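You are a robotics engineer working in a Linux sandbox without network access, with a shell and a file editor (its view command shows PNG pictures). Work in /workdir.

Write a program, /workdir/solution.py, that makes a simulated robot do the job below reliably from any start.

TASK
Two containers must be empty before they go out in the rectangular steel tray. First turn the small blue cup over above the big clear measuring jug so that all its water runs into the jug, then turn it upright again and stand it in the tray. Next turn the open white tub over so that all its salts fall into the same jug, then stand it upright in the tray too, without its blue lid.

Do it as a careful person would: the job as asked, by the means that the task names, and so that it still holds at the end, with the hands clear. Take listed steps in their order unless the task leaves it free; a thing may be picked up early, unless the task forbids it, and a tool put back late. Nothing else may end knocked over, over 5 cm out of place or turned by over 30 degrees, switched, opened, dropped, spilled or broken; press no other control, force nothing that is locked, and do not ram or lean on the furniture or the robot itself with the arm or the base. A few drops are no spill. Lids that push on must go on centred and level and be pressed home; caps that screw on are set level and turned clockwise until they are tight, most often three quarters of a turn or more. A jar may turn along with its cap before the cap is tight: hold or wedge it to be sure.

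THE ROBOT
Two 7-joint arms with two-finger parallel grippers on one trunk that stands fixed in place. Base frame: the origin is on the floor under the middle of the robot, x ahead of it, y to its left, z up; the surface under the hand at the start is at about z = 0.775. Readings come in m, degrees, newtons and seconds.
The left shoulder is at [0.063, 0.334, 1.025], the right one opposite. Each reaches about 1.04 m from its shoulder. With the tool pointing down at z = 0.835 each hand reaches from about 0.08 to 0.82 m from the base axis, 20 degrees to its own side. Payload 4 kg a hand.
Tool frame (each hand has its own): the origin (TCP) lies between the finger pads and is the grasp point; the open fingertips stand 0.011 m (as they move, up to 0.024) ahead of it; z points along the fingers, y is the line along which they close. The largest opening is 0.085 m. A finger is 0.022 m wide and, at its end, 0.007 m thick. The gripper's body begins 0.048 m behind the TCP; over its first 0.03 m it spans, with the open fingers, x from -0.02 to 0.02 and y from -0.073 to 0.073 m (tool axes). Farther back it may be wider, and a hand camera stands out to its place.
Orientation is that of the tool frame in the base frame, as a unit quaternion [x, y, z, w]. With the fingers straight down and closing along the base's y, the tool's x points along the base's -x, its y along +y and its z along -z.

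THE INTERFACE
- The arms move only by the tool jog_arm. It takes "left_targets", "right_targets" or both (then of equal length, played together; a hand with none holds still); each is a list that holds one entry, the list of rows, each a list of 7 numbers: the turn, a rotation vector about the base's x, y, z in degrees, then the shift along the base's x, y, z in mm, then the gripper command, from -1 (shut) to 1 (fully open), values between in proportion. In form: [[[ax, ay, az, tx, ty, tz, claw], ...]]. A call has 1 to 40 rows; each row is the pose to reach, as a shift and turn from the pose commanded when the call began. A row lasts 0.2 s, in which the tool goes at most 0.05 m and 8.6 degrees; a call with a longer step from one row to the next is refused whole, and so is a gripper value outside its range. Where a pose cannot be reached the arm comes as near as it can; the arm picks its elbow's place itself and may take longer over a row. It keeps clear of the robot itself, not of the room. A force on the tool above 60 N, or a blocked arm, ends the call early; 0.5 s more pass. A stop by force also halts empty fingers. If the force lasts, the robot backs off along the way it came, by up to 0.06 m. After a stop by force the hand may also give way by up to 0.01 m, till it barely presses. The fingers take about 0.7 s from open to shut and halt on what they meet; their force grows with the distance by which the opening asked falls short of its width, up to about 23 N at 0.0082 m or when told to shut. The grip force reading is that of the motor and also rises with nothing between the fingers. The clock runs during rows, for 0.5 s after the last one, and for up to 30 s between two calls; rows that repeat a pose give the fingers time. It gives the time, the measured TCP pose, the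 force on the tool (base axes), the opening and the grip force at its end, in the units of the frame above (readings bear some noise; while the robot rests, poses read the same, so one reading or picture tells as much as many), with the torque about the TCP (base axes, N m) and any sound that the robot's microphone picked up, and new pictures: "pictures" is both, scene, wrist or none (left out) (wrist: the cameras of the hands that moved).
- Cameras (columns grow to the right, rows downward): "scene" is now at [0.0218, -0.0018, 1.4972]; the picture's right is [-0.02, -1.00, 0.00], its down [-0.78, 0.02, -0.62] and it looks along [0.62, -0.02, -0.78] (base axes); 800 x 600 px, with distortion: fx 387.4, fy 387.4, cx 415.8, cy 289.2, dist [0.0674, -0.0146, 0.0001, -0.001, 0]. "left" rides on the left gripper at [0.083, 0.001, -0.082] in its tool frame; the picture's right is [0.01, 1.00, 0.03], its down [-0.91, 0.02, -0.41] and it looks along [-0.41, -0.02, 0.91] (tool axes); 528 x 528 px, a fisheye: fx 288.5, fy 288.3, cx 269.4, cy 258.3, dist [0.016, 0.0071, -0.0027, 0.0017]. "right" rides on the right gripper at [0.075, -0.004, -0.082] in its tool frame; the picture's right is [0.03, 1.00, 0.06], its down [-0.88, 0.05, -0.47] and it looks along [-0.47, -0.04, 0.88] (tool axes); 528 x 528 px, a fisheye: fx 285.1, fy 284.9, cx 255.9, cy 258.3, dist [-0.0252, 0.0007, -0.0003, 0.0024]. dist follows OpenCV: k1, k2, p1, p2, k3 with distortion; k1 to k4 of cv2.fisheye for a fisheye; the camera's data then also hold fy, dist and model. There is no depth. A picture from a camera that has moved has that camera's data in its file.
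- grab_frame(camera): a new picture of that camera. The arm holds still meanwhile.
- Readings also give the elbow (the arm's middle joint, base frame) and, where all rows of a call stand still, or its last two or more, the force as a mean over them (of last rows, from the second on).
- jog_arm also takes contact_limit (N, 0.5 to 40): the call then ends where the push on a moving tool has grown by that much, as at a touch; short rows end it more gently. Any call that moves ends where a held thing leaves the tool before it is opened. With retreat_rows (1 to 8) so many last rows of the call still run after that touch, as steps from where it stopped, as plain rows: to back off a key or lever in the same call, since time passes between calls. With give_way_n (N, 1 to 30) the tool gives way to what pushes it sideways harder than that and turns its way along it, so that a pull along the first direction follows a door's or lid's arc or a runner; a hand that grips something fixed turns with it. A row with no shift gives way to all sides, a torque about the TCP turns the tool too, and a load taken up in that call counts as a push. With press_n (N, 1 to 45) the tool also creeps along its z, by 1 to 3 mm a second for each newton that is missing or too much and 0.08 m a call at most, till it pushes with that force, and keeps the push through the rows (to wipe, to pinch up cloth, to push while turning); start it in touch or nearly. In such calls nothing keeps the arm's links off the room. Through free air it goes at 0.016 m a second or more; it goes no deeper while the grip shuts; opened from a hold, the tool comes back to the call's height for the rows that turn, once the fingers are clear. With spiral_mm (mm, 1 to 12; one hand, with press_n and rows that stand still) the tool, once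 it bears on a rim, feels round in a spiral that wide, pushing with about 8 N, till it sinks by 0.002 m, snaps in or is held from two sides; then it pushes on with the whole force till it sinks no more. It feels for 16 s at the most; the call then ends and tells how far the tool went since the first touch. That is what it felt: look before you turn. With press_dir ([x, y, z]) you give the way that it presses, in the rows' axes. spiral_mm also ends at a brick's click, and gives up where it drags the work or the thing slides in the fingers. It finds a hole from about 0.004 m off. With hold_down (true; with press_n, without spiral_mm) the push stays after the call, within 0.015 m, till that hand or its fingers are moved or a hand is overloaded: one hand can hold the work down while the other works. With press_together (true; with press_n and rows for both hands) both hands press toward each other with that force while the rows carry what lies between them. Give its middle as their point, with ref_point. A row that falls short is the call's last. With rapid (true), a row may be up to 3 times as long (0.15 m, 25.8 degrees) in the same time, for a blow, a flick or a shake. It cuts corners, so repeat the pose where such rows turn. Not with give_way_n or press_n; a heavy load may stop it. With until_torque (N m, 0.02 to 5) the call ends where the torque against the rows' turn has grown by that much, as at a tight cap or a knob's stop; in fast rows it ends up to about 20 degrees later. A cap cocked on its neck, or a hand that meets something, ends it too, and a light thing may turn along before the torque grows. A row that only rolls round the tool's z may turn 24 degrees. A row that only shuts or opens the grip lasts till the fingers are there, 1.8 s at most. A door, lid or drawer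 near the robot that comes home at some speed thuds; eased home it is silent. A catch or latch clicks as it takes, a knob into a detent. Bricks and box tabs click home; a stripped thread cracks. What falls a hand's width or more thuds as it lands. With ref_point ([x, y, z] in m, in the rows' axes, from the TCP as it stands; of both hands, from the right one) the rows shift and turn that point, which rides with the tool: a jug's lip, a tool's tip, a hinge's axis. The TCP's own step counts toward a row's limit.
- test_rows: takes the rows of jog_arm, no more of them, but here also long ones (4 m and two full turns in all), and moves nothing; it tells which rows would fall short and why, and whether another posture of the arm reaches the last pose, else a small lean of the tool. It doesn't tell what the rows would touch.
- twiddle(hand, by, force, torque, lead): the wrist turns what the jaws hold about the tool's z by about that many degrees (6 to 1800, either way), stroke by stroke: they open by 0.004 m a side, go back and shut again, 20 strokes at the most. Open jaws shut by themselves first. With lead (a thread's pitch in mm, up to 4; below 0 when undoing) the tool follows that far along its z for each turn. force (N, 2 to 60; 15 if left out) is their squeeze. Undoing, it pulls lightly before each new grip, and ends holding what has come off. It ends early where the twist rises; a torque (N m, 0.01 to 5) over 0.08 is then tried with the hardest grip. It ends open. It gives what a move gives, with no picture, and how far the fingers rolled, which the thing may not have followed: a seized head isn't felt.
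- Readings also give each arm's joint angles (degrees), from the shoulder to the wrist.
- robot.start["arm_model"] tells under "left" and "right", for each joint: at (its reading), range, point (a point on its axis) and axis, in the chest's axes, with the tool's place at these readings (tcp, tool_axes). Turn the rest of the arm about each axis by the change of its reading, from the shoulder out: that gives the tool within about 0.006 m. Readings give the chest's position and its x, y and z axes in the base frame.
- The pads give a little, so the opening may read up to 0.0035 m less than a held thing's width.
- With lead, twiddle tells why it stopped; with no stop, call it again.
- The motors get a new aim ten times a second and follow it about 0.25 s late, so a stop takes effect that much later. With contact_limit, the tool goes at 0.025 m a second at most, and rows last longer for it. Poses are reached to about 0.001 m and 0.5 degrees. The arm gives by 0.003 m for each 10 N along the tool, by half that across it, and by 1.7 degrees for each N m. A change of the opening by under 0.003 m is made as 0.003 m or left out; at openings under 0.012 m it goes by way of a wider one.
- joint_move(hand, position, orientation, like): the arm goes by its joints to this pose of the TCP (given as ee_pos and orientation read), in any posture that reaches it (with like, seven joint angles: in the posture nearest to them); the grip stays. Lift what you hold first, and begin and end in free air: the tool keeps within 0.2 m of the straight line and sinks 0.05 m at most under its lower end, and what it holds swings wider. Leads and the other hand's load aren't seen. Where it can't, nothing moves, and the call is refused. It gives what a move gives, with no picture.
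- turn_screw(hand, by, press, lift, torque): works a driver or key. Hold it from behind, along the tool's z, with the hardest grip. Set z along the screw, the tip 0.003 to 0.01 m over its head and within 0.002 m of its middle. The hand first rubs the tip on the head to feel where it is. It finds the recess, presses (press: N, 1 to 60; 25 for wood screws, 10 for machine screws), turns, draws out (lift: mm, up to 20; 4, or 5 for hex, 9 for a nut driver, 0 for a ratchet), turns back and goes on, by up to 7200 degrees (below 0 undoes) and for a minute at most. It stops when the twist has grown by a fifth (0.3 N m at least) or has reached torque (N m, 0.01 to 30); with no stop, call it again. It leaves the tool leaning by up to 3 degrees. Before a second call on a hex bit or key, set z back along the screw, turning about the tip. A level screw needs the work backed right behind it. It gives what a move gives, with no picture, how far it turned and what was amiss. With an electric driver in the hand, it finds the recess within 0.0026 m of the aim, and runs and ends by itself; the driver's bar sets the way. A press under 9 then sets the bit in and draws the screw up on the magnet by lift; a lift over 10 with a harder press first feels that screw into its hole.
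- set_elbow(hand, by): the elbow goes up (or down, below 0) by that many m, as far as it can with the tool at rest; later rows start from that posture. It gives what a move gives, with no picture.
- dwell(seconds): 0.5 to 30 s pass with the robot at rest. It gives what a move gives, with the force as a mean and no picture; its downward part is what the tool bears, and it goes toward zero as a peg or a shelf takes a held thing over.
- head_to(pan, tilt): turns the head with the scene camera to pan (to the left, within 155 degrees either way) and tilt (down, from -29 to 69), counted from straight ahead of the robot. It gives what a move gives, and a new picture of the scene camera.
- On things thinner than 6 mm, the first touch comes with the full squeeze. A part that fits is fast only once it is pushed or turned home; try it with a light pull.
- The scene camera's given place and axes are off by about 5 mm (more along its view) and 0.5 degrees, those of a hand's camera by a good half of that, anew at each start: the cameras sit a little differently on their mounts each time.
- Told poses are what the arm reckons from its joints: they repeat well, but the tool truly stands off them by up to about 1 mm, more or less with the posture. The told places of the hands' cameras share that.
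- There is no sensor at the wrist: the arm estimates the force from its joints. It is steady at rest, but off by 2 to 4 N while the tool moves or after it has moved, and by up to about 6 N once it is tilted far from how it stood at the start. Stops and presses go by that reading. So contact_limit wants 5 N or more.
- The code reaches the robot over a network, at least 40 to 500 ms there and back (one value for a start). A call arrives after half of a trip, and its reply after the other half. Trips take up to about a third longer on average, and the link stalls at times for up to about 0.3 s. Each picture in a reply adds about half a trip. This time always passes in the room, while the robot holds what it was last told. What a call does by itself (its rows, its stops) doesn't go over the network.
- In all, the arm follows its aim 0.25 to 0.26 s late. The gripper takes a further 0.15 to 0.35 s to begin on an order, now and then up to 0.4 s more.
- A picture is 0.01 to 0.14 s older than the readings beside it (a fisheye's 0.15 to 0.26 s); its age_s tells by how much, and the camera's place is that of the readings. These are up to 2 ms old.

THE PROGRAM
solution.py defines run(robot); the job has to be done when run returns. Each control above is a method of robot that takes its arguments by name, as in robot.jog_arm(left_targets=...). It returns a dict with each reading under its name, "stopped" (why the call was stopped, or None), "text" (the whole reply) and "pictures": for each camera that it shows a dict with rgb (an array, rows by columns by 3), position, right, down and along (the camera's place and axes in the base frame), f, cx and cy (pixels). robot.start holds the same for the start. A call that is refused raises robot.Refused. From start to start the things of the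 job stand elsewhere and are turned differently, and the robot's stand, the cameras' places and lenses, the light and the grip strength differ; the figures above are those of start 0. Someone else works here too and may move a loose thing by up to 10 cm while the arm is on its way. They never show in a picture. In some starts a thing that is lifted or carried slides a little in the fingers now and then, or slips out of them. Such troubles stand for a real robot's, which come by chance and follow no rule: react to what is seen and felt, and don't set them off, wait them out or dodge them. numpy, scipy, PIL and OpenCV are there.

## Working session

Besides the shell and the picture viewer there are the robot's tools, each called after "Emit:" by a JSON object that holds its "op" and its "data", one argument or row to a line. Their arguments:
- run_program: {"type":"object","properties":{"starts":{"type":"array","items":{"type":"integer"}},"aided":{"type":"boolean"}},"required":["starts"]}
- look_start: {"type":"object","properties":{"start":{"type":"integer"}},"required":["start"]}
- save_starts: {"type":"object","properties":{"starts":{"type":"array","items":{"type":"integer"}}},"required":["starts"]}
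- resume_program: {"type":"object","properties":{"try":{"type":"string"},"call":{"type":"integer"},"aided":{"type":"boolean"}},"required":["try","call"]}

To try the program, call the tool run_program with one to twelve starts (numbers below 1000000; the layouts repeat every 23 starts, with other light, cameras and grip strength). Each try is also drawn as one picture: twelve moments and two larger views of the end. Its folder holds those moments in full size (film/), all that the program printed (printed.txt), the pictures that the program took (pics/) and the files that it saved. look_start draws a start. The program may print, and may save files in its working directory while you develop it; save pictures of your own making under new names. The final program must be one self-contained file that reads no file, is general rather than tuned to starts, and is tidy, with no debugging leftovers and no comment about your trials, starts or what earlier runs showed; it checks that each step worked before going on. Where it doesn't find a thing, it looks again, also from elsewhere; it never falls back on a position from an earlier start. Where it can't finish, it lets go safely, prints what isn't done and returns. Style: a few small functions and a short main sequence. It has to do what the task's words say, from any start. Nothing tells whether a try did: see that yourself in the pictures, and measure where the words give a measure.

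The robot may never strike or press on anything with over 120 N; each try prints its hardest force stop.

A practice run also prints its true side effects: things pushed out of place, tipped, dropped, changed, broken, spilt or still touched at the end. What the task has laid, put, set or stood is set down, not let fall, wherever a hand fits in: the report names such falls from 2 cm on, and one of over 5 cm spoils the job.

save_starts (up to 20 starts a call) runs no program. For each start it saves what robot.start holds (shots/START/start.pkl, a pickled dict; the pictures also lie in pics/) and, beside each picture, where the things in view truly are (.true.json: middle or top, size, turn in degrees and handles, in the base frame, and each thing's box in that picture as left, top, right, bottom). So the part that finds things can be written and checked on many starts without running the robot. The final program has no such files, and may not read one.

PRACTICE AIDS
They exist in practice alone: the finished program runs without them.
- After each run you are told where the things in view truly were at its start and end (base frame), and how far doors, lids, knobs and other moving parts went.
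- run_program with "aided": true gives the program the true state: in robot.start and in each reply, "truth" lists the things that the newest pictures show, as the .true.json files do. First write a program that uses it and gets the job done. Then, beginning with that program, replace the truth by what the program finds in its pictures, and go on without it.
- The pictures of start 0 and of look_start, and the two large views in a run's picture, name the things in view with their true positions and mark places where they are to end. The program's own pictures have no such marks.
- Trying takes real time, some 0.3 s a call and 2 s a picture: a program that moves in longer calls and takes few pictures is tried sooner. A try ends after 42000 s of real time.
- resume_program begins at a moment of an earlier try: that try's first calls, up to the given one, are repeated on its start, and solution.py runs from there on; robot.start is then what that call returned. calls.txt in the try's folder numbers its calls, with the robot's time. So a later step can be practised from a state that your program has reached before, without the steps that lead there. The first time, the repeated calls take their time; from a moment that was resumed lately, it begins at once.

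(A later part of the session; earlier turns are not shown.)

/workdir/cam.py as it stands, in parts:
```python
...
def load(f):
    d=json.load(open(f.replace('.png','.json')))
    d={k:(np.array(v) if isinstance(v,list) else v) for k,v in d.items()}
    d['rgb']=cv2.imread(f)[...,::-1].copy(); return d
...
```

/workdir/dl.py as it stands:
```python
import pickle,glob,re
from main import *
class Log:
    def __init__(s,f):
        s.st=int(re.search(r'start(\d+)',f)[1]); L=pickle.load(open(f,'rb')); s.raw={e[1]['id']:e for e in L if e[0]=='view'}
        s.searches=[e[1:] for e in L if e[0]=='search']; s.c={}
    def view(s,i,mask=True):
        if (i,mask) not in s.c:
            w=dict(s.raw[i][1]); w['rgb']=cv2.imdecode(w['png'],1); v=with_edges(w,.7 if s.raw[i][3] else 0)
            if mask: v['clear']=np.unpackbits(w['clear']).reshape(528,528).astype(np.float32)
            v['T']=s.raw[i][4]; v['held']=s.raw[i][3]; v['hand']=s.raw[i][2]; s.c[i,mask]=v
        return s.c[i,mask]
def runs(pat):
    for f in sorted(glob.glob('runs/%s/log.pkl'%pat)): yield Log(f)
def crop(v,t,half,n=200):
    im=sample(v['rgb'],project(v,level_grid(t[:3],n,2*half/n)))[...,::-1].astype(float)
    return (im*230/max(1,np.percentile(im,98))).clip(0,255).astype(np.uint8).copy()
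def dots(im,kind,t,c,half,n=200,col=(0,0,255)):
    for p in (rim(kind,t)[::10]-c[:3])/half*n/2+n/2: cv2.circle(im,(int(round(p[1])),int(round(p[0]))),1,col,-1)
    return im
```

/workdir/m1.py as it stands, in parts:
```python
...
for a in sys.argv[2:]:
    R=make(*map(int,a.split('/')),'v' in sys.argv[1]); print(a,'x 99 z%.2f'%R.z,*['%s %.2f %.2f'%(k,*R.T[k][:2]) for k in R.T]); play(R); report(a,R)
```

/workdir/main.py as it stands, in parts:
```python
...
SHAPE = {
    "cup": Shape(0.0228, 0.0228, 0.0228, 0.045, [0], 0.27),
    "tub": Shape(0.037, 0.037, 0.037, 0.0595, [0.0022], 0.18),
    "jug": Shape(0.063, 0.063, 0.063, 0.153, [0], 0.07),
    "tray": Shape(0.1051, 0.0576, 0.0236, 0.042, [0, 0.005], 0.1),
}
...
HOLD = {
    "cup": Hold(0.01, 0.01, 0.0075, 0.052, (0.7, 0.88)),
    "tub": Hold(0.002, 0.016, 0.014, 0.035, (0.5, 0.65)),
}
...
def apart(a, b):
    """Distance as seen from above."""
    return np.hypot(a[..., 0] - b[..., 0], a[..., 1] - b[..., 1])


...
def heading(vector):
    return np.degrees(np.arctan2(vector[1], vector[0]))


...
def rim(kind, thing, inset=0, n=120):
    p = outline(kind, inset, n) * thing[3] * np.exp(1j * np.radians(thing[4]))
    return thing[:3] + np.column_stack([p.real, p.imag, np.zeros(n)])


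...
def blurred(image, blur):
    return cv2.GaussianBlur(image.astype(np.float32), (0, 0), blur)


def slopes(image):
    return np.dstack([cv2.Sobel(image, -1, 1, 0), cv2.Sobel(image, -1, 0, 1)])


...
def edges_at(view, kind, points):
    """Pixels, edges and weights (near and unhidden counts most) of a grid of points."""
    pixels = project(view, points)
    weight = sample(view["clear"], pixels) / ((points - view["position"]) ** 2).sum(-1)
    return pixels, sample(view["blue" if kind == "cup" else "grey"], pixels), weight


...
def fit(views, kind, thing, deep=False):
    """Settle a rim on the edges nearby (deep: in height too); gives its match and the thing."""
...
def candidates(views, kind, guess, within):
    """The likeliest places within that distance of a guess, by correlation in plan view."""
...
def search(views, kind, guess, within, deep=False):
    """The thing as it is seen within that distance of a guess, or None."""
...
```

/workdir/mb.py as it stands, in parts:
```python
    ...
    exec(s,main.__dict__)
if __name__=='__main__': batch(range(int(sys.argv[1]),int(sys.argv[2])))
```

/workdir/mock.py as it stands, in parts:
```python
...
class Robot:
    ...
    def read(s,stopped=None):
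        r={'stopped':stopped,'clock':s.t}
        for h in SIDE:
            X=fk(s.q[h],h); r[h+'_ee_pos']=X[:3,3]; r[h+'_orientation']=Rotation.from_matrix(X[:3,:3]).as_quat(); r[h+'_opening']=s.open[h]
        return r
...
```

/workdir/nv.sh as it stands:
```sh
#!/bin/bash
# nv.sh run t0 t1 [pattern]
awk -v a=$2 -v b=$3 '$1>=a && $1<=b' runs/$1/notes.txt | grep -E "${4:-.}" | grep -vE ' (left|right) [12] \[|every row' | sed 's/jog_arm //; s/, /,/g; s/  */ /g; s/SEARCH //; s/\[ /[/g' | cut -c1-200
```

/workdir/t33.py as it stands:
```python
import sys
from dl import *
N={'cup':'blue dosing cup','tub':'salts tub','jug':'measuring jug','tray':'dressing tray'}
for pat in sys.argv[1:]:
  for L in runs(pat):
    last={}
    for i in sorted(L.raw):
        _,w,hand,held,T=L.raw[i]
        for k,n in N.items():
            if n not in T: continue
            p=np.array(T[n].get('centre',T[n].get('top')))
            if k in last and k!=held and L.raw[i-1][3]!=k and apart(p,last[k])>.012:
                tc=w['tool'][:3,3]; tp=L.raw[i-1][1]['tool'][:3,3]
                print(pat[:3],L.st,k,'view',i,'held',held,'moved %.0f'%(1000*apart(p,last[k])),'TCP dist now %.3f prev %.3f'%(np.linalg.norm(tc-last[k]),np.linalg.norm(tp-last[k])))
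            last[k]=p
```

```bash
cd /workdir && export OMP_NUM_THREADS=1; python t33.py '011_*' '014_*'; for s in 82 86 89; do ./nv.sh 014_start$s 50 300 'SEARCH' | sed 's/ @[0-9]*$//; s/tilt.*//' | awk '{print}' | sed -E 's/\[[-0-9. ]+\] moved/m/' | cut -c1-90 | grep -B1 -A1 -E 'NONE|m \[-?[0-9]{2,}|m \[[-0-9.]+ -?[0-9]{2,}' ; echo; done
```

```text
011 71 jug view 32 held tub moved 72 TCP dist now 0.160 prev 0.163
014 84 tub view 96 held None moved 57 TCP dist now 0.070 prev 0.177
014 85 cup view 75 held None moved 155 TCP dist now 0.289 prev 0.231
014 85 tray view 75 held None moved 156 TCP dist now 0.267 prev 0.203
014 85 cup view 77 held None moved 76 TCP dist now 0.145 prev 0.072
014 85 tub view 77 held None moved 76 TCP dist now 0.099 prev 0.006
014 85 tray view 77 held None moved 76 TCP dist now 0.127 prev 0.040
014 85 cup view 78 held None moved 143 TCP dist now 0.152 prev 0.072
014 85 tub view 78 held None moved 141 TCP dist now 0.141 prev 0.007
014 85 tray view 78 held None moved 142 TCP dist now 0.146 prev 0.040
014 85 cup view 79 held None moved 73 TCP dist now 0.097 prev 0.072
014 85 tub view 79 held None moved 77 TCP dist now 0.094 prev 0.006
014 85 tray view 79 held None moved 76 TCP dist now 0.076 prev 0.041
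014 85 cup view 80 held None moved 44 TCP dist now 0.731 prev 0.072
014 85 tub view 80 held None moved 61 TCP dist now 0.786 prev 0.006
014 85 tray view 80 held None moved 45 TCP dist now 0.783 prev 0.041
014 85 cup view 84 held None moved 1365 TCP dist now 0.695 prev 0.502
014 85 tub view 84 held None moved 470 TCP dist now 0.731 prev 0.539
014 85 tray view 84 held None moved 93 TCP dist now 0.720 prev 0.526
014 85 cup view 85 held None moved 181 TCP dist now 1.834 prev 1.470
 174.6 jug [27] 0.09/0.04 m [-2.1 -2. 0. ] err [-3.2 -6.1 -2.7] 
 176.7 jug [28] 0.07/0.05 NONE m [0.6 0.9 0. ] err [-2.6 -5.2 -2.7] 
 185.7 jug [30,31,32] 0.08/0.03 m [0.1 0.7 0. ] err [-3.1 -5.4 -2.7] 

 82.3 jug [15] 0.07/0.06 m [1.1 -0.8 0. ] err [3.6 0.5 -2. ] 
 84.1 jug [16] 0.07/0.06 NONE m [-60.5 29.4 0. ] err [-56.8 29.8 -2. ] 
 92.4 jug [18,19,20] 0.11/0.05 m [-0.7 -1.6 0. ] err [2.9 -1.2 -2. ] 
--
 170.3 jug [31] 0.08/0.07 m [-0.7 -1. 0. ] err [2.3 -2.2 -2. ] 
 172.2 jug [32] 0.05/0.04 NONE m [-56.7 29.1 0. ] err [-54.4 26.9 -2. ] 
 180.4 jug [34,35,36] 0.09/0.04 m [1.1 1.1 0. ] err [3.4 -1. -2. ] 
 183.9 jug [37] 0.05/0.03 NONE m [-56.9 27.2 0. ] err [-53.5 26.1 -2. ] 
 192.1 jug [39,40,41] 0.11/0.03 m [-0.3 0.1 0. ] err [3. -0.9 -2. ] 

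 53.0 cup [0,1,2,3,4,5,6,7,8,9] 0.56/0.17 m [-2.244e+02 1.000e-01 0.000e+00] err [-1.4 0.1
 53.0 tub [0,1,2,3,4,5,6,7,8,9] 0.30/0.13 m [-267.5 -85.2 0. ] err [-2.5 0.8 0.7] 
 53.0 jug [0,1,2,3,4,5,6,7,8,9] 0.17/0.05 m [4.5 72.1 0. ] err [-1.2 0.2 0.4] 
 53.0 tray [0,1,2,3,4,5,6,7,8,9] 0.25/0.17 m [-189.7 323.2 0. ] err [-1.7 1.2 33.2] 
 68.4 cup [10] 0.84/0.08 m [1.8 -1.3 0. ] err [0.4 -1.2 -0.2] 
```

```bash
cd /workdir && ls runs/010_start24 runs/008_start1; head -c 700 runs/010_start24/printed.txt; python - <<'E'
import pickle
L=pickle.load(open('/workdir/runs/010_start24/log.pkl','rb')); print(type(L), list(L)[:5] if isinstance(L,dict) else L[0][:1])
E
```

```text
runs/008_start1:
calls.txt
film
film.png
log.pkl
pics
printed.txt
solution.py

runs/010_start24:
calls.txt
film
film.png
log.pkl
pics
printed.txt
solution.py
<class 'list'> 
```

```bash
cd /workdir && python - <<'E'
import pickle,glob,numpy as np
def show(e,d=0):
    if isinstance(e,dict): return '{'+','.join(list(e)[:8])+'}'
    if isinstance(e,(list,tuple)): return '['+' '.join(show(x,d+1) for x in e[:4])+']' if d<3 else '..'
    return str(e)[:20]
for r in ('010_start24','008_start1'):
    L=pickle.load(open('runs/%s/log.pkl'%r,'rb')); print(len(L),show(L)[:700])
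E
```

```text
12 [ [park scene {position,right,down,along,f,cx,cy,fy} {stopped,clock,left_ee_pos,left_orientation,left_contact_force,left_torque,left_opening,left_grip_force}] [park left {position,right,down,along,f,cx,cy,fy} {stopped,clock,left_ee_pos,left_orientation,left_contact_force,left_torque,left_opening,left_grip_force}] [park right {position,right,down,along,f,cx,cy,fy} {stopped,clock,left_ee_pos,left_orientation,left_contact_force,left_torque,left_opening,left_grip_force}]]
16 [clock: 13.0
left_ee_ [park scene {position,right,down,along,f,cx,cy,fy} {stopped,clock,left_ee_pos,left_orientation,left_contact_force,left_torque,left_opening,left_grip_force}] [park left {position,right,down,along,f,cx,cy,fy} {stopped,clock,left_ee_pos,left_orientation,left_contact_force,left_torque,left_opening,left_grip_force}] [park right {position,right,down,along,f,cx,cy,fy} {stopped,clock,left_ee_pos,left_orientation,left_contact_force,left_torque,left_opening,left_grip_force}]]
```

```bash
cd /workdir && python - <<'E'
import pickle,glob,numpy as np
N=['blue dosing cup','salts tub','measuring jug','dressing tray']
for f in sorted(glob.glob('runs/00[89]_*/log.pkl')+glob.glob('runs/010_*/log.pkl')):
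    L=pickle.load(open(f,'rb')); last={}; prev=None
    for e in L:
        if isinstance(e,str) or len(e)<4: continue
        r=e[3]
        for t in r.get('truth') or []:
            if t['name'] in N and 'centre' in t:
                p=np.array(t['centre']); k=t['name']
                if k in last and np.hypot(*(p-last[k])[:2])>.008:
                    d=lambda r:min(np.linalg.norm(np.array(r[h+'_ee_pos'])-last[k]) for h in('left','right'))
                    print(f[5:16],k,e[0],e[1],'t',r['clock'],'moved %.0f'%(1000*np.hypot(*(p-last[k])[:2])),'dist %.2f prev %.2f'%(d(r),d(prev)))
                last[k]=p
        prev=r
E
```

```text
(no output)
```

```bash
cd /workdir && export OMP_NUM_THREADS=1; python - <<'E'
from dl import *
for pat in ('011_*','014_*'):
  for L in runs(pat):
    for S in L.searches:
        ids,k,g,w,deep,b,q,t=S
        if w<.2 and not deep and t is not None and apart(g,t[0])>.015: print(pat,L.st,k,ids,'guess off %.0f'%(1000*apart(g,t[0])),'found err %.0f'%(1000*apart(b,t[0])))
E
grep -l . runs/00[3-8]*/printed.txt | while read f; do echo $f; head -c 400 $f; done | head -60
```

```text
014_* 84 tub [96] guess off 56 found err 2
014_* 84 tub [98, 99, 100] guess off 56 found err 1
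014_* 85 cup [75] guess off 161 found err 154
014_* 85 cup [77, 78, 79] guess off 165 found err 174
014_* 85 cup [90] guess off 1179 found err 1180
014_* 85 cup [92, 93, 94] guess off 1179 found err 1269
014_* 85 cup [105] guess off 1179 found err 1260
014_* 85 cup [107, 108, 109] guess off 1179 found err 1260
014_* 85 cup [120] guess off 1179 found err 1258
014_* 85 cup [122, 123, 124] guess off 1179 found err 1261
014_* 87 tub [68] guess off 441 found err 525
014_* 87 tub [70, 71, 72] guess off 441 found err 311
014_* 87 tub [83] guess off 441 found err 525
014_* 87 tub [85, 86, 87] guess off 441 found err 311
014_* 87 tub [98] guess off 441 found err 524
014_* 87 tub [100, 101, 102] guess off 441 found err 312
014_* 87 tub [113] guess off 441 found err 527
014_* 87 tub [115, 116, 117] guess off 441 found err 304
runs/003_start0/printed.txt
dict_keys(['blue dosing cup', 'measuring jug', 'dressing tray', 'salts tub'])
clock: 16.7
left_ee_pos: [0.3997, 0.3499, 1.0999]
left_orientation: [0.977, 0.0, 0.215, 0.0]
left_contact_force: [0.2, -1.1, 0.3]
left_torque: [0.15, 0.08, -0.11]
left_opening: 0.0851
left_grip_force: 0.1
left_joint angles: [-40.3, -14.8, -24.5, 112.6, -14.8, 57.5, 20.5]
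left_elbow: [-0.0281, 0.263, 1.4311]
right_ee_pos:runs/004_start0/printed.txt
left t=17.8 err 0.0004 [34.8, 38.3, -17.6, 126.6, 2.1, -30.6, 13.4] 0.0851 0.1 [0.0, -1.0, -2.8]
left t=19.6 err 0.0002 [38.1, 47.9, -15.3, 119.9, 1.4, -33.3, 15.0] 0.0851 0.2 [-1.1, -0.9, -1.3]
left t=21.1 err 0.0011 [37.9, 47.9, -15.4, 119.8, 1.5, -33.2, 15.0] 0.0491 0.0 [-0.5, -0.1, -0.1]
left t=22.5 err 0.0006 [37.6, 48.0, -15.7, 120.2, 1.8, -34.0, 14.8] 0.0452 0.1 [-0.8, -0.7, -2.5]
left t=23runs/005_start0/printed.txt
left t=17.9 err 0.0013 [18.2, 42.5, -32.7, 71.6, 27.9, 37.6, -9.2] 0.0851 0.0 [-0.2, -0.8, -1.9]
left t=19.5 err 0.0011 [18.3, 42.4, -32.6, 72.3, 28.2, 36.6, -9.1] 0.0851 0.1 [-1.3, -0.4, -0.3]
left t=22.5 err 0.0006 [47.3, 36.5, -0.6, 127.0, 16.6, -32.2, -6.0] 0.0851 0.1 [-2.0, -0.4, -0.4]
left t=24.2 err 0.0004 [49.4, 46.2, 0.3, 120.3, 14.1, -34.4, -4.6] 0.0851 0.1 [-0.5, 0.4, -1.2]
left t=25.7 
```

```bash
cd /workdir && export OMP_NUM_THREADS=1; cat > t34.py <<'E'
import sys,main,time
from dl import *
def edges(view,shading,blur,mix=0,win=5,fl=3):
    log = np.log(view["rgb"] + 0.25 * np.median(view["rgb"]) + 1)
    blue = blurred(log[..., 2] - log[..., 0], 1.2)
    g=log.mean(2)-mix*(log[...,2]-log[...,0])
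    grey = blurred(g, blur) - shading * blurred(g, 5*blur)
    plain = cv2.dilate(blue, np.ones((9, 9)))[..., None] < np.median(blue) + 0.33
    slope = slopes(grey); power = (slope ** 2).sum(2)
    local = cv2.dilate(power, np.ones((win, win))) + fl * np.median(power) + 1e-9
    return dict(view, grey=slope / np.sqrt(local)[..., None] * plain)
def cases():
    C=[]
    for pat in ('011_*','014_*'):
        for L in runs(pat):
            n={}
            for ids,k,g,w,deep,b,q,t in L.searches:
                if k!='jug' or t is None or len(ids)==3 or (pat=='011_*' and L.st in(71,69) and ids[0]>20): continue
                key=(len(ids),L.raw[ids[0]][3]); n[key]=n.get(key,0)+1
                if n[key]>2: continue
                V=[L.view(i) for i in ids]
                C.append(('%s_%d:%d'%(pat[1:3],L.st,ids[0]),[{a:(b.astype(np.uint8) if a=='clear' else b) for a,b in v.items() if a not in('grey','blue','png','T')} for v in V],np.r_[t[0][:2],g[2:]],g,w))
    return C
if __name__=='__main__':
    try: C=pickle.load(open('jug.pkl','rb'))
    except Exception: C=cases(); pickle.dump(C,open('jug.pkl','wb'))
    for a in sys.argv[2:]:
        P=eval(a); R=[]; t0=time.time()
        for name,V,t,g,w in C:
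            if (len(V)>1)!=(sys.argv[1]=='s'): continue
            V=[edges(dict(v,clear=v['clear'].astype(np.float32)),*P) for v in V]
            q,b=fit(V,'jug',t); F=[fit(V,'jug',p) for p in candidates(V,'jug',g,w)]
            R.append((q,max([f[0] for f in F if apart(f[1],t)>.015],default=0),1000*apart(b,t),any(apart(f[1],t)<.015 for f in F),name))
        A=np.array([r[:4] for r in R]); r=A[:,0]/A[:,1]
        print(P,len(A),'q',np.percentile(A[:,0],[0,5,20,50]).round(3),'false',np.percentile(A[:,1],[50,100]).round(3),'ratio',np.percentile(r,[0,5,20,50]).round(2),'err',np.percentile(A[:,2],[50,100]).round(1),'missed',int((1-A[:,3]).sum()),[R[i][4] for i in r.argsort()[:3]],'%.0fs'%(time.time()-t0),flush=True)
E
python t34.py n "(.7,.8)" ; (python t34.py n "(0,.8)" "(0,1.3)" "(0,2)" "(.7,1.5)" > a.txt & python t34.py n "(0,1.3,1)" "(0,2,1)" "(0,2,0,9)" "(0,1.5,0,5,1)" > b.txt; wait; cat a.txt b.txt)
```

```text
(0.7, 0.8) 82 q [0.029 0.055 0.078 0.138] false [0.048 0.125] ratio [0.58 0.94 1.62 2.97] err [2.1 6.2] missed 0 ['14_87:26', '14_87:31', '14_86:32'] 5s
(0, 0.8) 82 q [0.037 0.052 0.103 0.163] false [0.061 0.142] ratio [0.54 0.94 1.64 2.31] err [2.1 5.8] missed 0 ['14_87:26', '14_87:31', '14_85:30'] 7s
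(0, 1.3) 82 q [0.048 0.073 0.129 0.18 ] false [0.077 0.168] ratio [0.68 0.92 1.7  2.19] err [2.1 5.5] missed 0 ['14_87:31', '14_87:26', '14_85:30'] 7s
(0, 2) 82 q [0.067 0.093 0.142 0.194] false [0.09  0.201] ratio [0.71 0.84 1.45 2.07] err [2.5 5.6] missed 0 ['14_87:26', '14_87:31', '11_69:15'] 7s
(0.7, 1.5) 82 q [0.037 0.071 0.113 0.169] false [0.068 0.155] ratio [0.59 0.98 1.79 2.41] err [2.2 5.5] missed 0 ['14_87:31', '14_86:32', '14_85:35'] 7s
(0, 1.3, 1) 82 q [0.047 0.081 0.136 0.208] false [0.072 0.156] ratio [0.71 1.   1.91 2.67] err [2.2 5.6] missed 0 ['14_87:26', '14_87:31', '14_85:30'] 6s
(0, 2, 1) 82 q [0.068 0.097 0.146 0.219] false [0.087 0.197] ratio [0.74 0.98 1.69 2.44] err [2.6 5.5] missed 0 ['14_87:31', '14_82:27', '14_87:26'] 7s
(0, 2, 0, 9) 82 q [0.056 0.083 0.124 0.168] false [0.079 0.17 ] ratio [0.73 0.83 1.54 2.08] err [2.4 5.6] missed 0 ['14_87:26', '14_87:31', '11_69:15'] 6s
(0, 1.5, 0, 5, 1) 82 q [0.058 0.09  0.146 0.208] false [0.094 0.19 ] ratio [0.59 0.92 1.58 2.18] err [2.3 5.6] missed 0 ['14_87:31', '14_87:26', '14_85:30'] 6s
```

```bash
cd /workdir && export OMP_NUM_THREADS=1; python - <<'E'
s=open('t34.py').read()
s=s.replace("def cases():","""from scipy.ndimage import gaussian_filter1d
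K=[0,.4]
def rm(views, kind, thing):
    total, weights = 0, 1
    points = np.array([rim(kind, thing, inset) for inset in SHAPE[kind].insets])
    for view in views:
        pixels, edge, weight = edges_at(view, kind, points)
        tangent = (np.roll(pixels, 1, 1) - np.roll(pixels, -1, 1)) @ [1, 1j]
        edge = (edge @ [1, 1j]) * abs(tangent) / (tangent + 1e-9)
        if K[0]: edge=gaussian_filter1d(edge,K[0],mode='wrap')
        match = np.where(edge.imag < 0, 1, K[1]) * edge.imag ** 2 - edge.real ** 2
        total, weights = total + weight * match, weights + weight
    return (total / weights).mean(0)
main.rim_match=rm
def cases():""")
s=s.replace("P=eval(a); R","*P,K[0],K[1]=eval(a); R").replace("print(P,","print(a,")
s=s.replace("for f in F),name))","for f in F),name,[fit(V,'jug',t+[.075*cosdg(a),.075*sindg(a),0,0,0])[0] for a in range(0,360,60)]))")
s=s.replace("'missed'","'old',np.percentile([x[5] for x in R],[50,90,98]).round(3),'missed'")
open('t34.py','w').write(s)
E
(python t34.py n "0,1.3,1,0,.4" "0,1.3,1,1.5,.4" "0,1.3,1,3,.4" "0,1.3,1,2,0" "0,.8,0,2,.4" ".7,.8,0,2,.4" > a.txt & python t34.py n "0,1.3,2,2,.4" "0,1.3,3,2,.4" "0,1.8,3,2,0" "0,1.8,8,2,0" "0,1,1,2,.4" "0,1.3,1,2,1" > b.txt; wait; cat a.txt b.txt | sed 's/  */ /g')
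```

```text
0,1.3,1,0,.4 82 q [0.047 0.081 0.136 0.208] false [0.072 0.156] ratio [0.71 1. 1.91 2.67] err [2.2 5.6] old [0.004 0.024 0.036] missed 0 ['14_87:26', '14_87:31', '14_85:30'] 8s
0,1.3,1,1.5,.4 82 q [0.069 0.081 0.133 0.206] false [0.073 0.148] ratio [0.8 1.3 1.84 2.59] err [2.2 5.6] old [0.008 0.03 0.049] missed 0 ['14_87:15', '14_87:26', '14_85:30'] 9s
0,1.3,1,3,.4 82 q [0.059 0.078 0.132 0.186] false [0.061 0.128] ratio [0.78 1.29 1.95 2.85] err [2.2 5.7] old [0.007 0.028 0.049] missed 0 ['14_87:15', '14_87:26', '14_85:30'] 10s
0,1.3,1,2,0 82 q [0.037 0.056 0.1 0.171] false [0.049 0.133] ratio [0.61 1.16 1.76 2.93] err [2.3 6.1] old [0.005 0.021 0.039] missed 0 ['14_87:15', '14_85:30', '14_87:26'] 10s
0,.8,0,2,.4 82 q [0.04 0.062 0.099 0.157] false [0.057 0.118] ratio [0.74 1.16 1.57 2.57] err [2. 5.7] old [0.006 0.022 0.038] missed 0 ['14_85:30', '11_78:29', '14_87:26'] 9s
.7,.8,0,2,.4 82 q [0.046 0.057 0.088 0.133] false [0.041 0.095] ratio [0.98 1.26 2.11 3.54] err [2. 5.7] old [0.006 0.016 0.028] missed 0 ['14_85:35', '14_85:30', '14_87:31'] 9s
0,1.3,2,2,.4 82 q [0.067 0.078 0.124 0.202] false [0.062 0.137] ratio [0.71 1.2 2.12 3.12] err [2.3 5.7] old [0.007 0.026 0.046] missed 0 ['14_87:15', '14_87:26', '14_85:30'] 10s
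0,1.3,3,2,.4 82 q [0.062 0.085 0.12 0.187] false [0.059 0.139] ratio [0.67 1.13 2.23 3.12] err [2.2 5.9] old [0.007 0.025 0.044] missed 0 ['14_87:31', '14_87:15', '14_87:26'] 9s
0,1.8,3,2,0 82 q [0.047 0.073 0.112 0.185] false [0.052 0.152] ratio [0.61 1.26 1.95 3.72] err [2.5 5.9] old [0.005 0.025 0.046] missed 0 ['14_87:15', '14_87:31', '14_71:43'] 10s
0,1.8,8,2,0 82 q [0.055 0.085 0.119 0.18 ] false [0.044 0.137] ratio [0.84 1.07 2.58 4.54] err [2.5 6.3] old [0.005 0.022 0.034] missed 0 ['14_87:15', '14_87:31', '14_71:43'] 10s
0,1,1,2,.4 82 q [0.055 0.07 0.116 0.181] false [0.059 0.128] ratio [0.83 1.26 1.91 2.79] err [2.1 5.6] old [0.007 0.025 0.039] missed 0 ['14_87:15', '14_85:30', '14_87:26'] 11s
0,1.3,1,2,1 82 q [0.091 0.109 0.154 0.229] false [0.093 0.184] ratio [0.92 1.21 1.67 2.38] err [2.1 5.5] old [0.015 0.041 0.065] missed 0 ['14_87:26', '14_87:15', '11_78:29'] 9s
```

```bash
cd /workdir && export OMP_NUM_THREADS=1; (python t34.py n ".7,.8,0,3,.4" ".7,.8,0,2,1" ".7,1.2,0,2,.4" ".7,1.2,0,2,.7" ".7,1.2,1,2,.4" ".7,1.2,1,2,.7" ".7,1.2,2,2,.7" > a.txt & python t34.py n ".7,1.2,3,2,.7" ".7,1.2,3,3,.4" ".7,1.6,3,3,.7" ".7,1.6,8,3,.4" "1,1.2,1,2,.7" "1,1.6,2,2,.7" ".7,.8,1,2,.4"> b.txt; wait; cat a.txt b.txt | sed 's/  */ /g; s/missed 0//'); (python t34.py s "0,.8,0,0,.4" "0,.8,0,2,.4" > a.txt & python t34.py s ".7,.8,0,2,.4" ".7,1.2,2,2,.7"> b.txt; wait; cat a.txt b.txt | sed 's/  */ /g; s/missed 0//')
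```

```text
.7,.8,0,3,.4 82 q [0.042 0.051 0.081 0.131] false [0.035 0.075] ratio [1.12 1.28 2.42 3.78] err [2.1 5.7] old [0.004 0.014 0.025]  ['14_85:30', '14_78:27', '14_87:31'] 9s
.7,.8,0,2,1 82 q [0.058 0.082 0.108 0.161] false [0.059 0.118] ratio [0.97 1.34 1.88 2.77] err [1.9 5.6] old [0.01 0.024 0.033]  ['14_85:35', '14_85:30', '14_84:27'] 9s
.7,1.2,0,2,.4 82 q [0.054 0.071 0.107 0.167] false [0.054 0.122] ratio [0.85 1.04 2.02 2.96] err [2.2 5.6] old [0.008 0.023 0.034]  ['14_87:26', '14_85:35', '14_87:31'] 9s
.7,1.2,0,2,.7 82 q [0.057 0.088 0.117 0.17 ] false [0.067 0.141] ratio [0.81 1.15 1.79 2.48] err [2.1 5.9] old [0.01 0.026 0.038]  ['14_87:26', '14_85:35', '14_87:15'] 9s
.7,1.2,1,2,.4 82 q [0.054 0.075 0.11 0.165] false [0.05 0.117] ratio [0.74 1.24 2.13 3.06] err [2.1 5.6] old [0.007 0.023 0.038]  ['14_87:26', '14_87:31', '14_87:15'] 9s
.7,1.2,1,2,.7 82 q [0.068 0.086 0.13 0.179] false [0.063 0.136] ratio [0.8 1.51 2.08 2.82] err [2.1 5.7] old [0.01 0.026 0.041]  ['14_87:26', '14_85:35', '14_87:31'] 9s
.7,1.2,2,2,.7 82 q [0.066 0.092 0.127 0.184] false [0.06 0.129] ratio [0.74 1.54 2.04 2.88] err [2.1 5.6] old [0.01 0.026 0.037]  ['14_87:26', '14_87:15', '14_85:35'] 9s
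.7,1.2,3,2,.7 82 q [0.066 0.095 0.121 0.175] false [0.059 0.119] ratio [0.8 1.38 1.98 2.8 ] err [2.1 5.7] old [0.01 0.026 0.036]  ['14_87:26', '14_85:35', '14_87:15'] 9s
.7,1.2,3,3,.4 82 q [0.044 0.067 0.096 0.155] false [0.043 0.096] ratio [0.68 1.34 2.13 3.12] err [2.2 5.7] old [0.007 0.019 0.03 ]  ['14_87:15', '14_87:26', '14_85:35'] 9s
.7,1.6,3,3,.7 82 q [0.06 0.083 0.125 0.192] false [0.066 0.13 ] ratio [0.74 1.06 1.91 2.64] err [2.3 5.5] old [0.01 0.028 0.043] missed 1 ['14_87:26', '14_87:15', '14_85:35'] 9s
.7,1.6,8,3,.4 82 q [0.06 0.08 0.104 0.163] false [0.057 0.132] ratio [0.61 0.86 1.89 3. ] err [2.2 5.8] old [0.008 0.025 0.037]  ['14_87:31', '14_87:15', '14_87:26'] 9s
1,1.2,1,2,.7 82 q [0.056 0.087 0.123 0.172] false [0.065 0.124] ratio [0.75 1.35 1.79 2.51] err [2. 5.6] old [0.009 0.026 0.04 ] missed 2 ['14_87:31', '14_87:26', '14_85:35'] 9s
1,1.6,2,2,.7 82 q [0.053 0.097 0.127 0.177] false [0.079 0.144] ratio [0.54 1.06 1.54 2.22] err [2.3 5.5] old [0.011 0.031 0.045] missed 3 ['14_87:26', '14_87:31', '14_85:35'] 9s
.7,.8,1,2,.4 82 q [0.046 0.061 0.09 0.138] false [0.04 0.091] ratio [0.91 1.34 2.58 3.66] err [2. 5.6] old [0.006 0.016 0.026]  ['14_87:26', '14_85:35', '14_85:30'] 10s
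0,.8,0,0,.4 28 q [0.079 0.117 0.151 0.181] false [0.069 0.108] ratio [1.26 1.42 2.23 2.79] err [1.5 5.9] old [0.002 0.009 0.013]  ['14_71:21', '14_87:58', '14_85:45'] 29s
0,.8,0,2,.4 28 q [0.107 0.146 0.157 0.182] false [0.071 0.11 ] ratio [1.45 1.8 2.19 2.66] err [1.8 5.9] old [0.009 0.02 0.028]  ['14_87:58', '14_87:0', '14_71:21'] 32s
.7,.8,0,2,.4 28 q [0.093 0.098 0.132 0.153] false [0.058 0.079] ratio [1.34 1.83 2.3 2.82] err [1.3 3.1] old [0.011 0.019 0.023]  ['14_71:0', '14_71:21', '14_85:45'] 33s
.7,1.2,2,2,.7 28 q [0.133 0.136 0.176 0.203] false [0.092 0.13 ] ratio [1.2 1.41 1.88 2.18] err [1.6 5.7] old [0.016 0.026 0.037] missed 1 ['14_87:58', '14_71:21', '14_71:0'] 32s
```

```bash
cd /workdir; export OMP_NUM_THREADS=1; (python t34.py n ".7,.8,1,3,.4" ".7,.8,1,4,.4" ".7,.8,1,6,.4" ".7,.8,0,5,.4" ".7,.8,.5,4,.6" > a.txt & python t34.py n ".7,.8,1,4,.7" ".7,.8,2,4,.4" ".7,.7,1,4,.4" ".5,.8,1,4,.4" ".7,.8,1,4,1" > b.txt; wait; cat a.txt b.txt | sed 's/  */ /g; s/missed 0//'); (python t34.py s ".7,.8,1,4,.4" > a.txt & python t34.py s ".7,.8,0,4,.4" > b.txt; wait; cat a.txt b.txt | sed 's/  */ /g; s/missed 0//')
```

```text
.7,.8,1,3,.4 82 q [0.04 0.056 0.083 0.133] false [0.033 0.072] ratio [0.95 1.43 2.73 4.06] err [2. 5.6] old [0.005 0.014 0.024]  ['14_87:26', '14_85:35', '14_87:15'] 11s
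.7,.8,1,4,.4 82 q [0.038 0.051 0.077 0.131] false [0.029 0.056] ratio [1.11 1.66 2.89 4.42] err [2. 5.6] old [0.004 0.012 0.022]  ['14_87:15', '14_87:26', '14_85:30'] 10s
.7,.8,1,6,.4 82 q [0.034 0.046 0.066 0.125] false [0.023 0.043] ratio [1.39 1.58 2.91 5.2 ] err [2.1 5.6] old [0.003 0.01 0.019]  ['14_87:26', '14_85:30', '14_87:15'] 10s
.7,.8,0,5,.4 82 q [0.032 0.046 0.067 0.12 ] false [0.026 0.049] ratio [1.14 1.36 2.66 4.43] err [2.1 5.7] old [0.003 0.011 0.02 ]  ['14_87:26', '14_85:30', '14_86:14'] 9s
.7,.8,.5,4,.6 82 q [0.04 0.052 0.082 0.136] false [0.033 0.066] ratio [1.15 1.52 2.75 4.17] err [2.1 5.6] old [0.005 0.012 0.022]  ['14_87:26', '14_85:30', '14_87:31'] 9s
.7,.8,1,4,.7 82 q [0.044 0.055 0.087 0.134] false [0.034 0.069] ratio [1.27 1.58 2.86 4.05] err [2. 5.6] old [0.005 0.013 0.022]  ['14_87:26', '14_85:35', '14_85:30'] 13s
.7,.8,2,4,.4 82 q [0.038 0.052 0.071 0.126] false [0.028 0.058] ratio [0.97 1.63 2.66 4.31] err [2.1 5.6] old [0.004 0.012 0.02 ]  ['14_87:15', '14_87:26', '11_77:14'] 11s
.7,.7,1,4,.4 82 q [0.037 0.047 0.071 0.126] false [0.027 0.054] ratio [1.34 1.65 2.86 4.56] err [2.1 5.6] old [0.004 0.01 0.019]  ['14_87:26', '14_85:30', '14_78:27'] 9s
.5,.8,1,4,.4 82 q [0.04 0.05 0.082 0.138] false [0.031 0.063] ratio [1.03 1.69 2.89 4.03] err [2.1 5.6] old [0.004 0.013 0.025]  ['14_87:15', '14_85:30', '14_87:26'] 9s
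.7,.8,1,4,1 82 q [0.048 0.072 0.094 0.14 ] false [0.04 0.081] ratio [1.09 1.79 2.7 3.65] err [2.1 5.6] old [0.006 0.016 0.024]  ['14_85:35', '14_87:26', '14_87:15'] 11s
.7,.8,1,4,.4 28 q [0.076 0.082 0.113 0.138] false [0.041 0.064] ratio [1.37 2.12 2.9 3.43] err [1.3 3.1] old [0.009 0.015 0.02 ] missed 1 ['14_71:0', '14_85:45', '14_71:21'] 40s
.7,.8,0,4,.4 28 q [0.077 0.081 0.11 0.133] false [0.042 0.065] ratio [1.44 1.94 2.82 3.29] err [1.3 3.1] old [0.009 0.016 0.022]  ['14_71:0', '14_85:45', '14_71:21'] 37s
```

```bash
cd /workdir && export OMP_NUM_THREADS=1; cp main.py main_v2.py; cat > t35.py <<'E'
# benchmark of all searches
import sys,main,time,t34
from t34 import *
def cases():
    C=[]
    for pat in sys.argv[2:]:
        for L in runs(pat):
            n={}
            for ids,k,g,w,deep,b,q,t in L.searches:
                if deep or w<.05 or t is None or t[1]>5 or len(ids)==3 or (pat=='011_*' and L.st in(71,69) and ids[0]>20) or apart(g,t[0])>w or abs(t[0][2]-g[2])>.05 or (L.st==85 and ids[0]>74): continue
                typ='survey' if len(ids)>1 else 'placed' if k in HOLD and g[1]>.12 else 'near'
                key=(k,typ,L.raw[ids[0]][3]); n[key]=n.get(key,0)+1
                if n[key]>2: continue
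                for i in ids:
                    if (i,0) not in L.c: L.c[i,0]={a:(b.astype(np.uint8) if a=='clear' else b) for a,b in L.view(i).items() if a not in('grey','blue','png','T')}
                C.append(('%s_%d:%d'%(pat[1:3],L.st,ids[0]),k,typ,[L.c[i,0] for i in ids],np.r_[t[0][:2],b[2:]],g,w))
    return C
if sys.argv[1]=='make': pickle.dump(cases(),open('all.pkl','wb')); sys.exit()
C=pickle.load(open('all.pkl','rb'))
for a in sys.argv[2:]:
    *P,K[0],K[1]=eval(a); RR={}; cache_={}
    for name,k,typ,V,t,g,w in C:
        if k not in sys.argv[1] or typ not in sys.argv[1]: continue
        if name not in cache_: cache_={name:[edges(dict(v,clear=v['clear'].astype(np.float32)),*P) for v in V]}
        V=cache_[name]
        q,b=fit(V,k,t); F=[fit(V,k,p) for p in candidates(V,k,g,w)]
        RR.setdefault((k,typ),[]).append((q,max([f[0] for f in F if apart(f[1],t)>.015],default=1e-3),1000*apart(b,t),any(apart(f[1],t)<.015 for f in F),name))
    print(a)
    for key,R in sorted(RR.items()):
        A=np.array([r[:4] for r in R]); r=A[:,0]/A[:,1]
        print(' ',*key,len(A),'q',np.percentile(A[:,0],[0,10,50]).round(3),'false',np.percentile(A[:,1],[50,100]).round(3),'ratio',np.percentile(r,[0,10,50]).round(2),'err',np.percentile(A[:,2],[50,90,100]).round(1),'missed',[x[4] for x in R if not x[3]],[R[i][4] for i in r.argsort()[:2]],flush=True)
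E
python t35.py make '011_*' '014_*'; A="cup tub jug tray survey near placed"; (python t35.py "$A" "0,.8,0,0,.4" > a.txt & python t35.py "$A" ".7,.8,1,5,.6" > b.txt; wait; cat a.txt b.txt | sed 's/  */ /g; s/missed \[\]//')
```

```text
Traceback (most recent call last):
  File "/workdir/t35.py", line 26, in <module>
    q,b=fit(V,k,t); F=[fit(V,k,p) for p in candidates(V,k,g,w)]
        ~~~^^^^^^^
  File "/workdir/main.py", line 252, in fit
    best = minimize(lambda u: -rim_match(views, kind, thing + u @ steps).mean(), simplex[0],
  File "/workdir/main.py", line 252, in <lambda>
    best = minimize(lambda u: -rim_match(views, kind, thing + u @ steps).mean(), simplex[0],
                               ~~~~~~~~~^^^^^^^^^^^^^^^^^^^^^^^^^^^^^^^^
  File "/workdir/t34.py", line 18, in rm
    pixels, edge, weight = edges_at(view, kind, points)
                           ~~~~~~~~^^^^^^^^^^^^^^^^^^^^
  File "/workdir/main.py", line 207, in edges_at
    return pixels, sample(view["blue" if kind == "cup" else "grey"], pixels), weight
                          ~~~~^^^^^^^^^^^^^^^^^^^^^^^^^^^^^^^^^^^^^
KeyError: 'blue'
Traceback (most recent call last):
  File "/workdir/t35.py", line 26, in <module>
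    q,b=fit(V,k,t); F=[fit(V,k,p) for p in candidates(V,k,g,w)]
        ~~~^^^^^^^
  File "/workdir/main.py", line 252, in fit
    best = minimize(lambda u: -rim_match(views, kind, thing + u @ steps).mean(), simplex[0],
  File "/workdir/main.py", line 252, in <lambda>
    best = minimize(lambda u: -rim_match(views, kind, thing + u @ steps).mean(), simplex[0],
                               ~~~~~~~~~^^^^^^^^^^^^^^^^^^^^^^^^^^^^^^^^
  File "/workdir/t34.py", line 18, in rm
    pixels, edge, weight = edges_at(view, kind, points)
                           ~~~~~~~~^^^^^^^^^^^^^^^^^^^^
  File "/workdir/main.py", line 207, in edges_at
    return pixels, sample(view["blue" if kind == "cup" else "grey"], pixels), weight
                          ~~~~^^^^^^^^^^^^^^^^^^^^^^^^^^^^^^^^^^^^^
KeyError: 'blue'
```

```bash
cd /workdir; export OMP_NUM_THREADS=1; sed -i 's/return dict(view, grey=slope/return dict(view, blue=edge_map(-blue), grey=slope/' t34.py; A="cup tub jug tray survey near placed"; (python t35.py "$A" "0,.8,0,0,.4" > a.txt 2>&1 & python t35.py "$A" ".7,.8,1,5,.6" > b.txt 2>&1; wait; cat a.txt b.txt | sed 's/  */ /g; s/missed \[\]//' | tail -26)
```

```text
0,.8,0,0,.4
 cup near 48 q [0.298 0.625 0.795] false [0.079 0.166] ratio [ 3.65 5.18 10.29] err [1. 2. 2.9]  ['11_78:11', '14_85:11']
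 cup placed 33 q [0.382 0.425 0.486] false [0.115 0.219] ratio [2.39 2.87 5.71] err [1.4 3. 3.8]  ['14_88:38', '14_82:40']
 cup survey 28 q [0.438 0.52 0.559] false [0.173 0.222] ratio [2.37 2.73 3.35] err [1.8 2.8 3.5]  ['14_83:0', '11_73:0']
 jug near 82 q [0.037 0.079 0.163] false [0.061 0.142] ratio [0.54 1.18 2.31] err [2.1 4.7 5.8]  ['14_87:26', '14_87:31']
 jug survey 28 q [0.079 0.136 0.181] false [0.069 0.108] ratio [1.26 1.71 2.79] err [1.5 2.7 5.9]  ['14_71:21', '14_87:58']
 tray near 74 q [0.104 0.126 0.224] false [0.125 0.259] ratio [0.94 1.37 1.82] err [2.1 3.5 7.1]  ['14_73:19', '11_78:20']
 tray survey 28 q [0.255 0.262 0.301] false [0.174 0.263] ratio [1.39 1.48 1.73] err [1.4 3. 3.7]  ['14_87:0', '14_82:0']
 tub near 36 q [0.117 0.272 0.4 ] false [0.081 0.156] ratio [1.95 2.92 4.45] err [1.6 2.6 3.8]  ['14_88:23', '14_81:23']
 tub placed 15 q [0.196 0.216 0.243] false [0.159 0.22 ] ratio [1.09 1.13 1.59] err [1.6 2.5 3.2]  ['14_86:47', '11_6:38']
 tub survey 27 q [0.242 0.287 0.394] false [0.116 0.158] ratio [1.99 2.28 2.87] err [1.5 2.8 3.3]  ['11_69:0', '11_78:0']
.7,.8,1,5,.6
 cup near 48 q [0.299 0.626 0.797] false [0.092 0.151] ratio [3.77 5.2 7.86] err [1. 2. 2.9]  ['14_85:11', '11_78:11']
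 cup placed 33 q [0.371 0.422 0.475] false [0.128 0.242] ratio [2.18 2.48 4.71] err [1.3 3. 3.9]  ['14_82:40', '11_79:41']
 cup survey 28 q [0.433 0.516 0.558] false [0.19 0.229] ratio [2.28 2.52 3. ] err [1.8 2.8 3.6]  ['14_83:0', '11_73:0']
 jug near 82 q [0.04 0.06 0.127] false [0.028 0.055] ratio [1.42 2.62 4.44] err [2.1 4.4 5.6]  ['14_87:26', '14_85:30']
 jug survey 28 q [0.08 0.1 0.135] false [0.044 0.07 ] ratio [1.34 2.18 3.46] err [1.4 2.5 3.1] missed ['14_87:58'] ['14_71:0', '14_85:45']
 tray near 74 q [0.05 0.09 0.161] false [0.072 0.201] ratio [1.08 1.41 2.16] err [1.9 3.3 7.1]  ['14_85:23', '11_79:20']
 tray survey 28 q [0.198 0.208 0.237] false [0.131 0.173] ratio [1.55 1.66 1.81] err [1.6 2.9 3.7]  ['14_71:21', '14_86:0']
 tub near 36 q [0.13 0.176 0.303] false [0.038 0.139] ratio [2.1 3.31 7.07] err [1.5 2.2 3.1]  ['14_85:27', '14_71:40']
 tub placed 15 q [0.108 0.214 0.265] false [0.094 0.15 ] ratio [0.82 1.7 2.95] err [1.8 2.4 2.6]  ['11_80:38', '14_86:47']
 tub survey 27 q [0.223 0.271 0.338] false [0.11 0.154] ratio [2.22 2.27 2.9 ] err [1.5 2.8 3.4]  ['14_82:0', '14_83:0']
```

```bash
cd /workdir && export OMP_NUM_THREADS=1; cat > t36.py <<'E'
import sys
from dl import *
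for pat in sys.argv[1:]:
  for L in runs(pat):
    N=[l for l in open('runs/%s_start%d/notes.txt'%(pat[:3],L.st))]
    S=[s for s in L.searches if s[1]=='tray' and L.raw[s[0][0]][3]=='tub']
    if not S: continue
    v=L.raw[S[-1][0][-1]]; T=v[4]['dressing tray']; rel=(heading(v[1]['tool'][:3,2])-T['yaw']+90)%180-90
    i=max(j for j,l in enumerate(N) if 'SEARCH tray' in l and ('[%d]'%S[-1][0][-1] in l or ' %d]'%S[-1][0][-1] in l))
    M=[re.search(r'jog_arm \w+ (\d+) \[(.*?)\] .*E \[.*?\] (\S+) (\S+) \[(.*?)\]',l) for l in N[i:] if 'jog_arm' in l][1:5]
    print(L.st,'s %.3f'%(T['size'][0]/.182),'rel %.0f'%rel,'z %.1f'%(1000*(float(M[0][2].split(',')[2])-T['top'][2])),[(m[3],m[4]) for m in M],'grasp z',[l for l in N[:i+1] if 'HOLD' in l or 'CONTENTS' in l][-1].split('grasp')[1][:20].strip())
E
python t36.py '011_*' '014_*' 2>&1 | tr -d "'"
```

```text
6 s 0.912 rel 62 z 101.9 [(0.0665, 42.9), (0.0665, 43.0), (0.0665, 42.7), (0.08, 0.0)] grasp z [ 1.1  0.4 16.5]
69 s 1.000 rel -90 z 108.0 [(0.072, 35.8), (0.072, 35.6), (0.072, 35.9), (0.0851, 0.0)] grasp z [ 0.8 -0.2 13.9]
71 s 1.000 rel -56 z 132.9 [(0.0721, 38.5), (0.0721, 38.5), (0.0721, 38.8), (0.0853, 0.1)] grasp z [ 2.7 -0.  -6.4]
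74 s 1.011 rel 2 z 108.9 [(0.0728, 37.6), (0.0728, 37.2), (0.0728, 38.3), (0.0848, 0.2)] grasp z [-0.1  0.2 14.1]
77 s 0.923 rel 71 z 99.6 [(0.0667, 22.6), (0.0667, 23.2), (0.0667, 22.7), (0.08, 0.0)] grasp z [ 0.2 -0.1 18.6]
78 s 0.912 rel 42 z 107.3 [(0.0664, 34.0), (0.0664, 33.2), (0.066, 33.6), (0.066, 33.7)] grasp z [-1.5 -0.1  9.8]
79 s 0.907 rel 48 z 96.9 [(0.0659, 44.0), (0.0659, 43.9), (0.0659, 43.9), (0.0788, 0.1)] grasp z [ 0.9  0.3 21.5]
80 s 0.918 rel -41 z 107.6 [(0.0676, 44.9), (0.0676, 44.7), (0.0676, 44.8), (0.0799, 0.0)] grasp z [ 7.5  2.2 -2.9]
71 s 1.000 rel 76 z 39.8 [(0.0724, 39.1), (0.0853, 0.1), (0.0853, 0.2), (0.0853, 0.0)] grasp z [ 0.4 -0.2 21.3] er
73 s 0.995 rel -4 z 40.6 [(0.0732, 23.0), (0.0852, 0.1), (0.0852, 0.1), (0.0852, 0.2)] grasp z [ 2.8 -0.5 18.8] er
78 s 0.912 rel 42 z 47.2 [(0.066, 34.0), (0.08, 0.1), (0.08, 0.0), (0.0853, 0.1)] grasp z [-0.3 -0.2 11.3] er
81 s 0.973 rel 20 z 44.2 [(0.0713, 36.0), (0.0847, 0.0), (0.0847, 0.0), (0.0847, 0.1)] grasp z [ 2.2  0.2 11.5] er
82 s 0.978 rel 68 z 53.5 [(0.0704, 41.7), (0.0845, 0.1), (0.0845, 0.1), (0.0845, 0.1)] grasp z [-13.1  -0.3  13.1]
83 s 0.879 rel 51 z 35.7 [(0.0645, 36.9), (0.0792, 0.1), (0.0792, 0.0), (0.0851, 0.1)] grasp z [ 1.   0.1 18. ] er
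84 s 0.989 rel -33 z 45.2 [(0.0716, 35.8), (0.0851, 0.1), (0.0851, 0.1), (0.0851, 0.1)] grasp z [ 0.3  0.3 16.4] er
85 s 0.912 rel -3 z 35.9 [(0.066, 33.9), (0.0747, 0.0), (0.0747, 0.1), (0.076, 0.0)] grasp z [-3.5  0.1 21. ] er
86 s 0.923 rel -15 z 38.7 [(0.0668, 30.8), (0.0816, 0.1), (0.0816, 0.0), (0.0852, 0.0)] grasp z [-1.  -0.2 19.1] er
88 s 0.989 rel 73 z 45.6 [(0.0713, 23.3), (0.0852, 0.1), (0.0852, 0.1), (0.0852, 0.0)] grasp z [ 0.  -0.1 17.1] er
89 s 0.879 rel 8 z 55.5 [(0.0632, 36.9), (0.0772, 0.0), (0.0772, 0.0), (0.0846, 0.0)] grasp z [-4.9 -0.4  1.3] er
```

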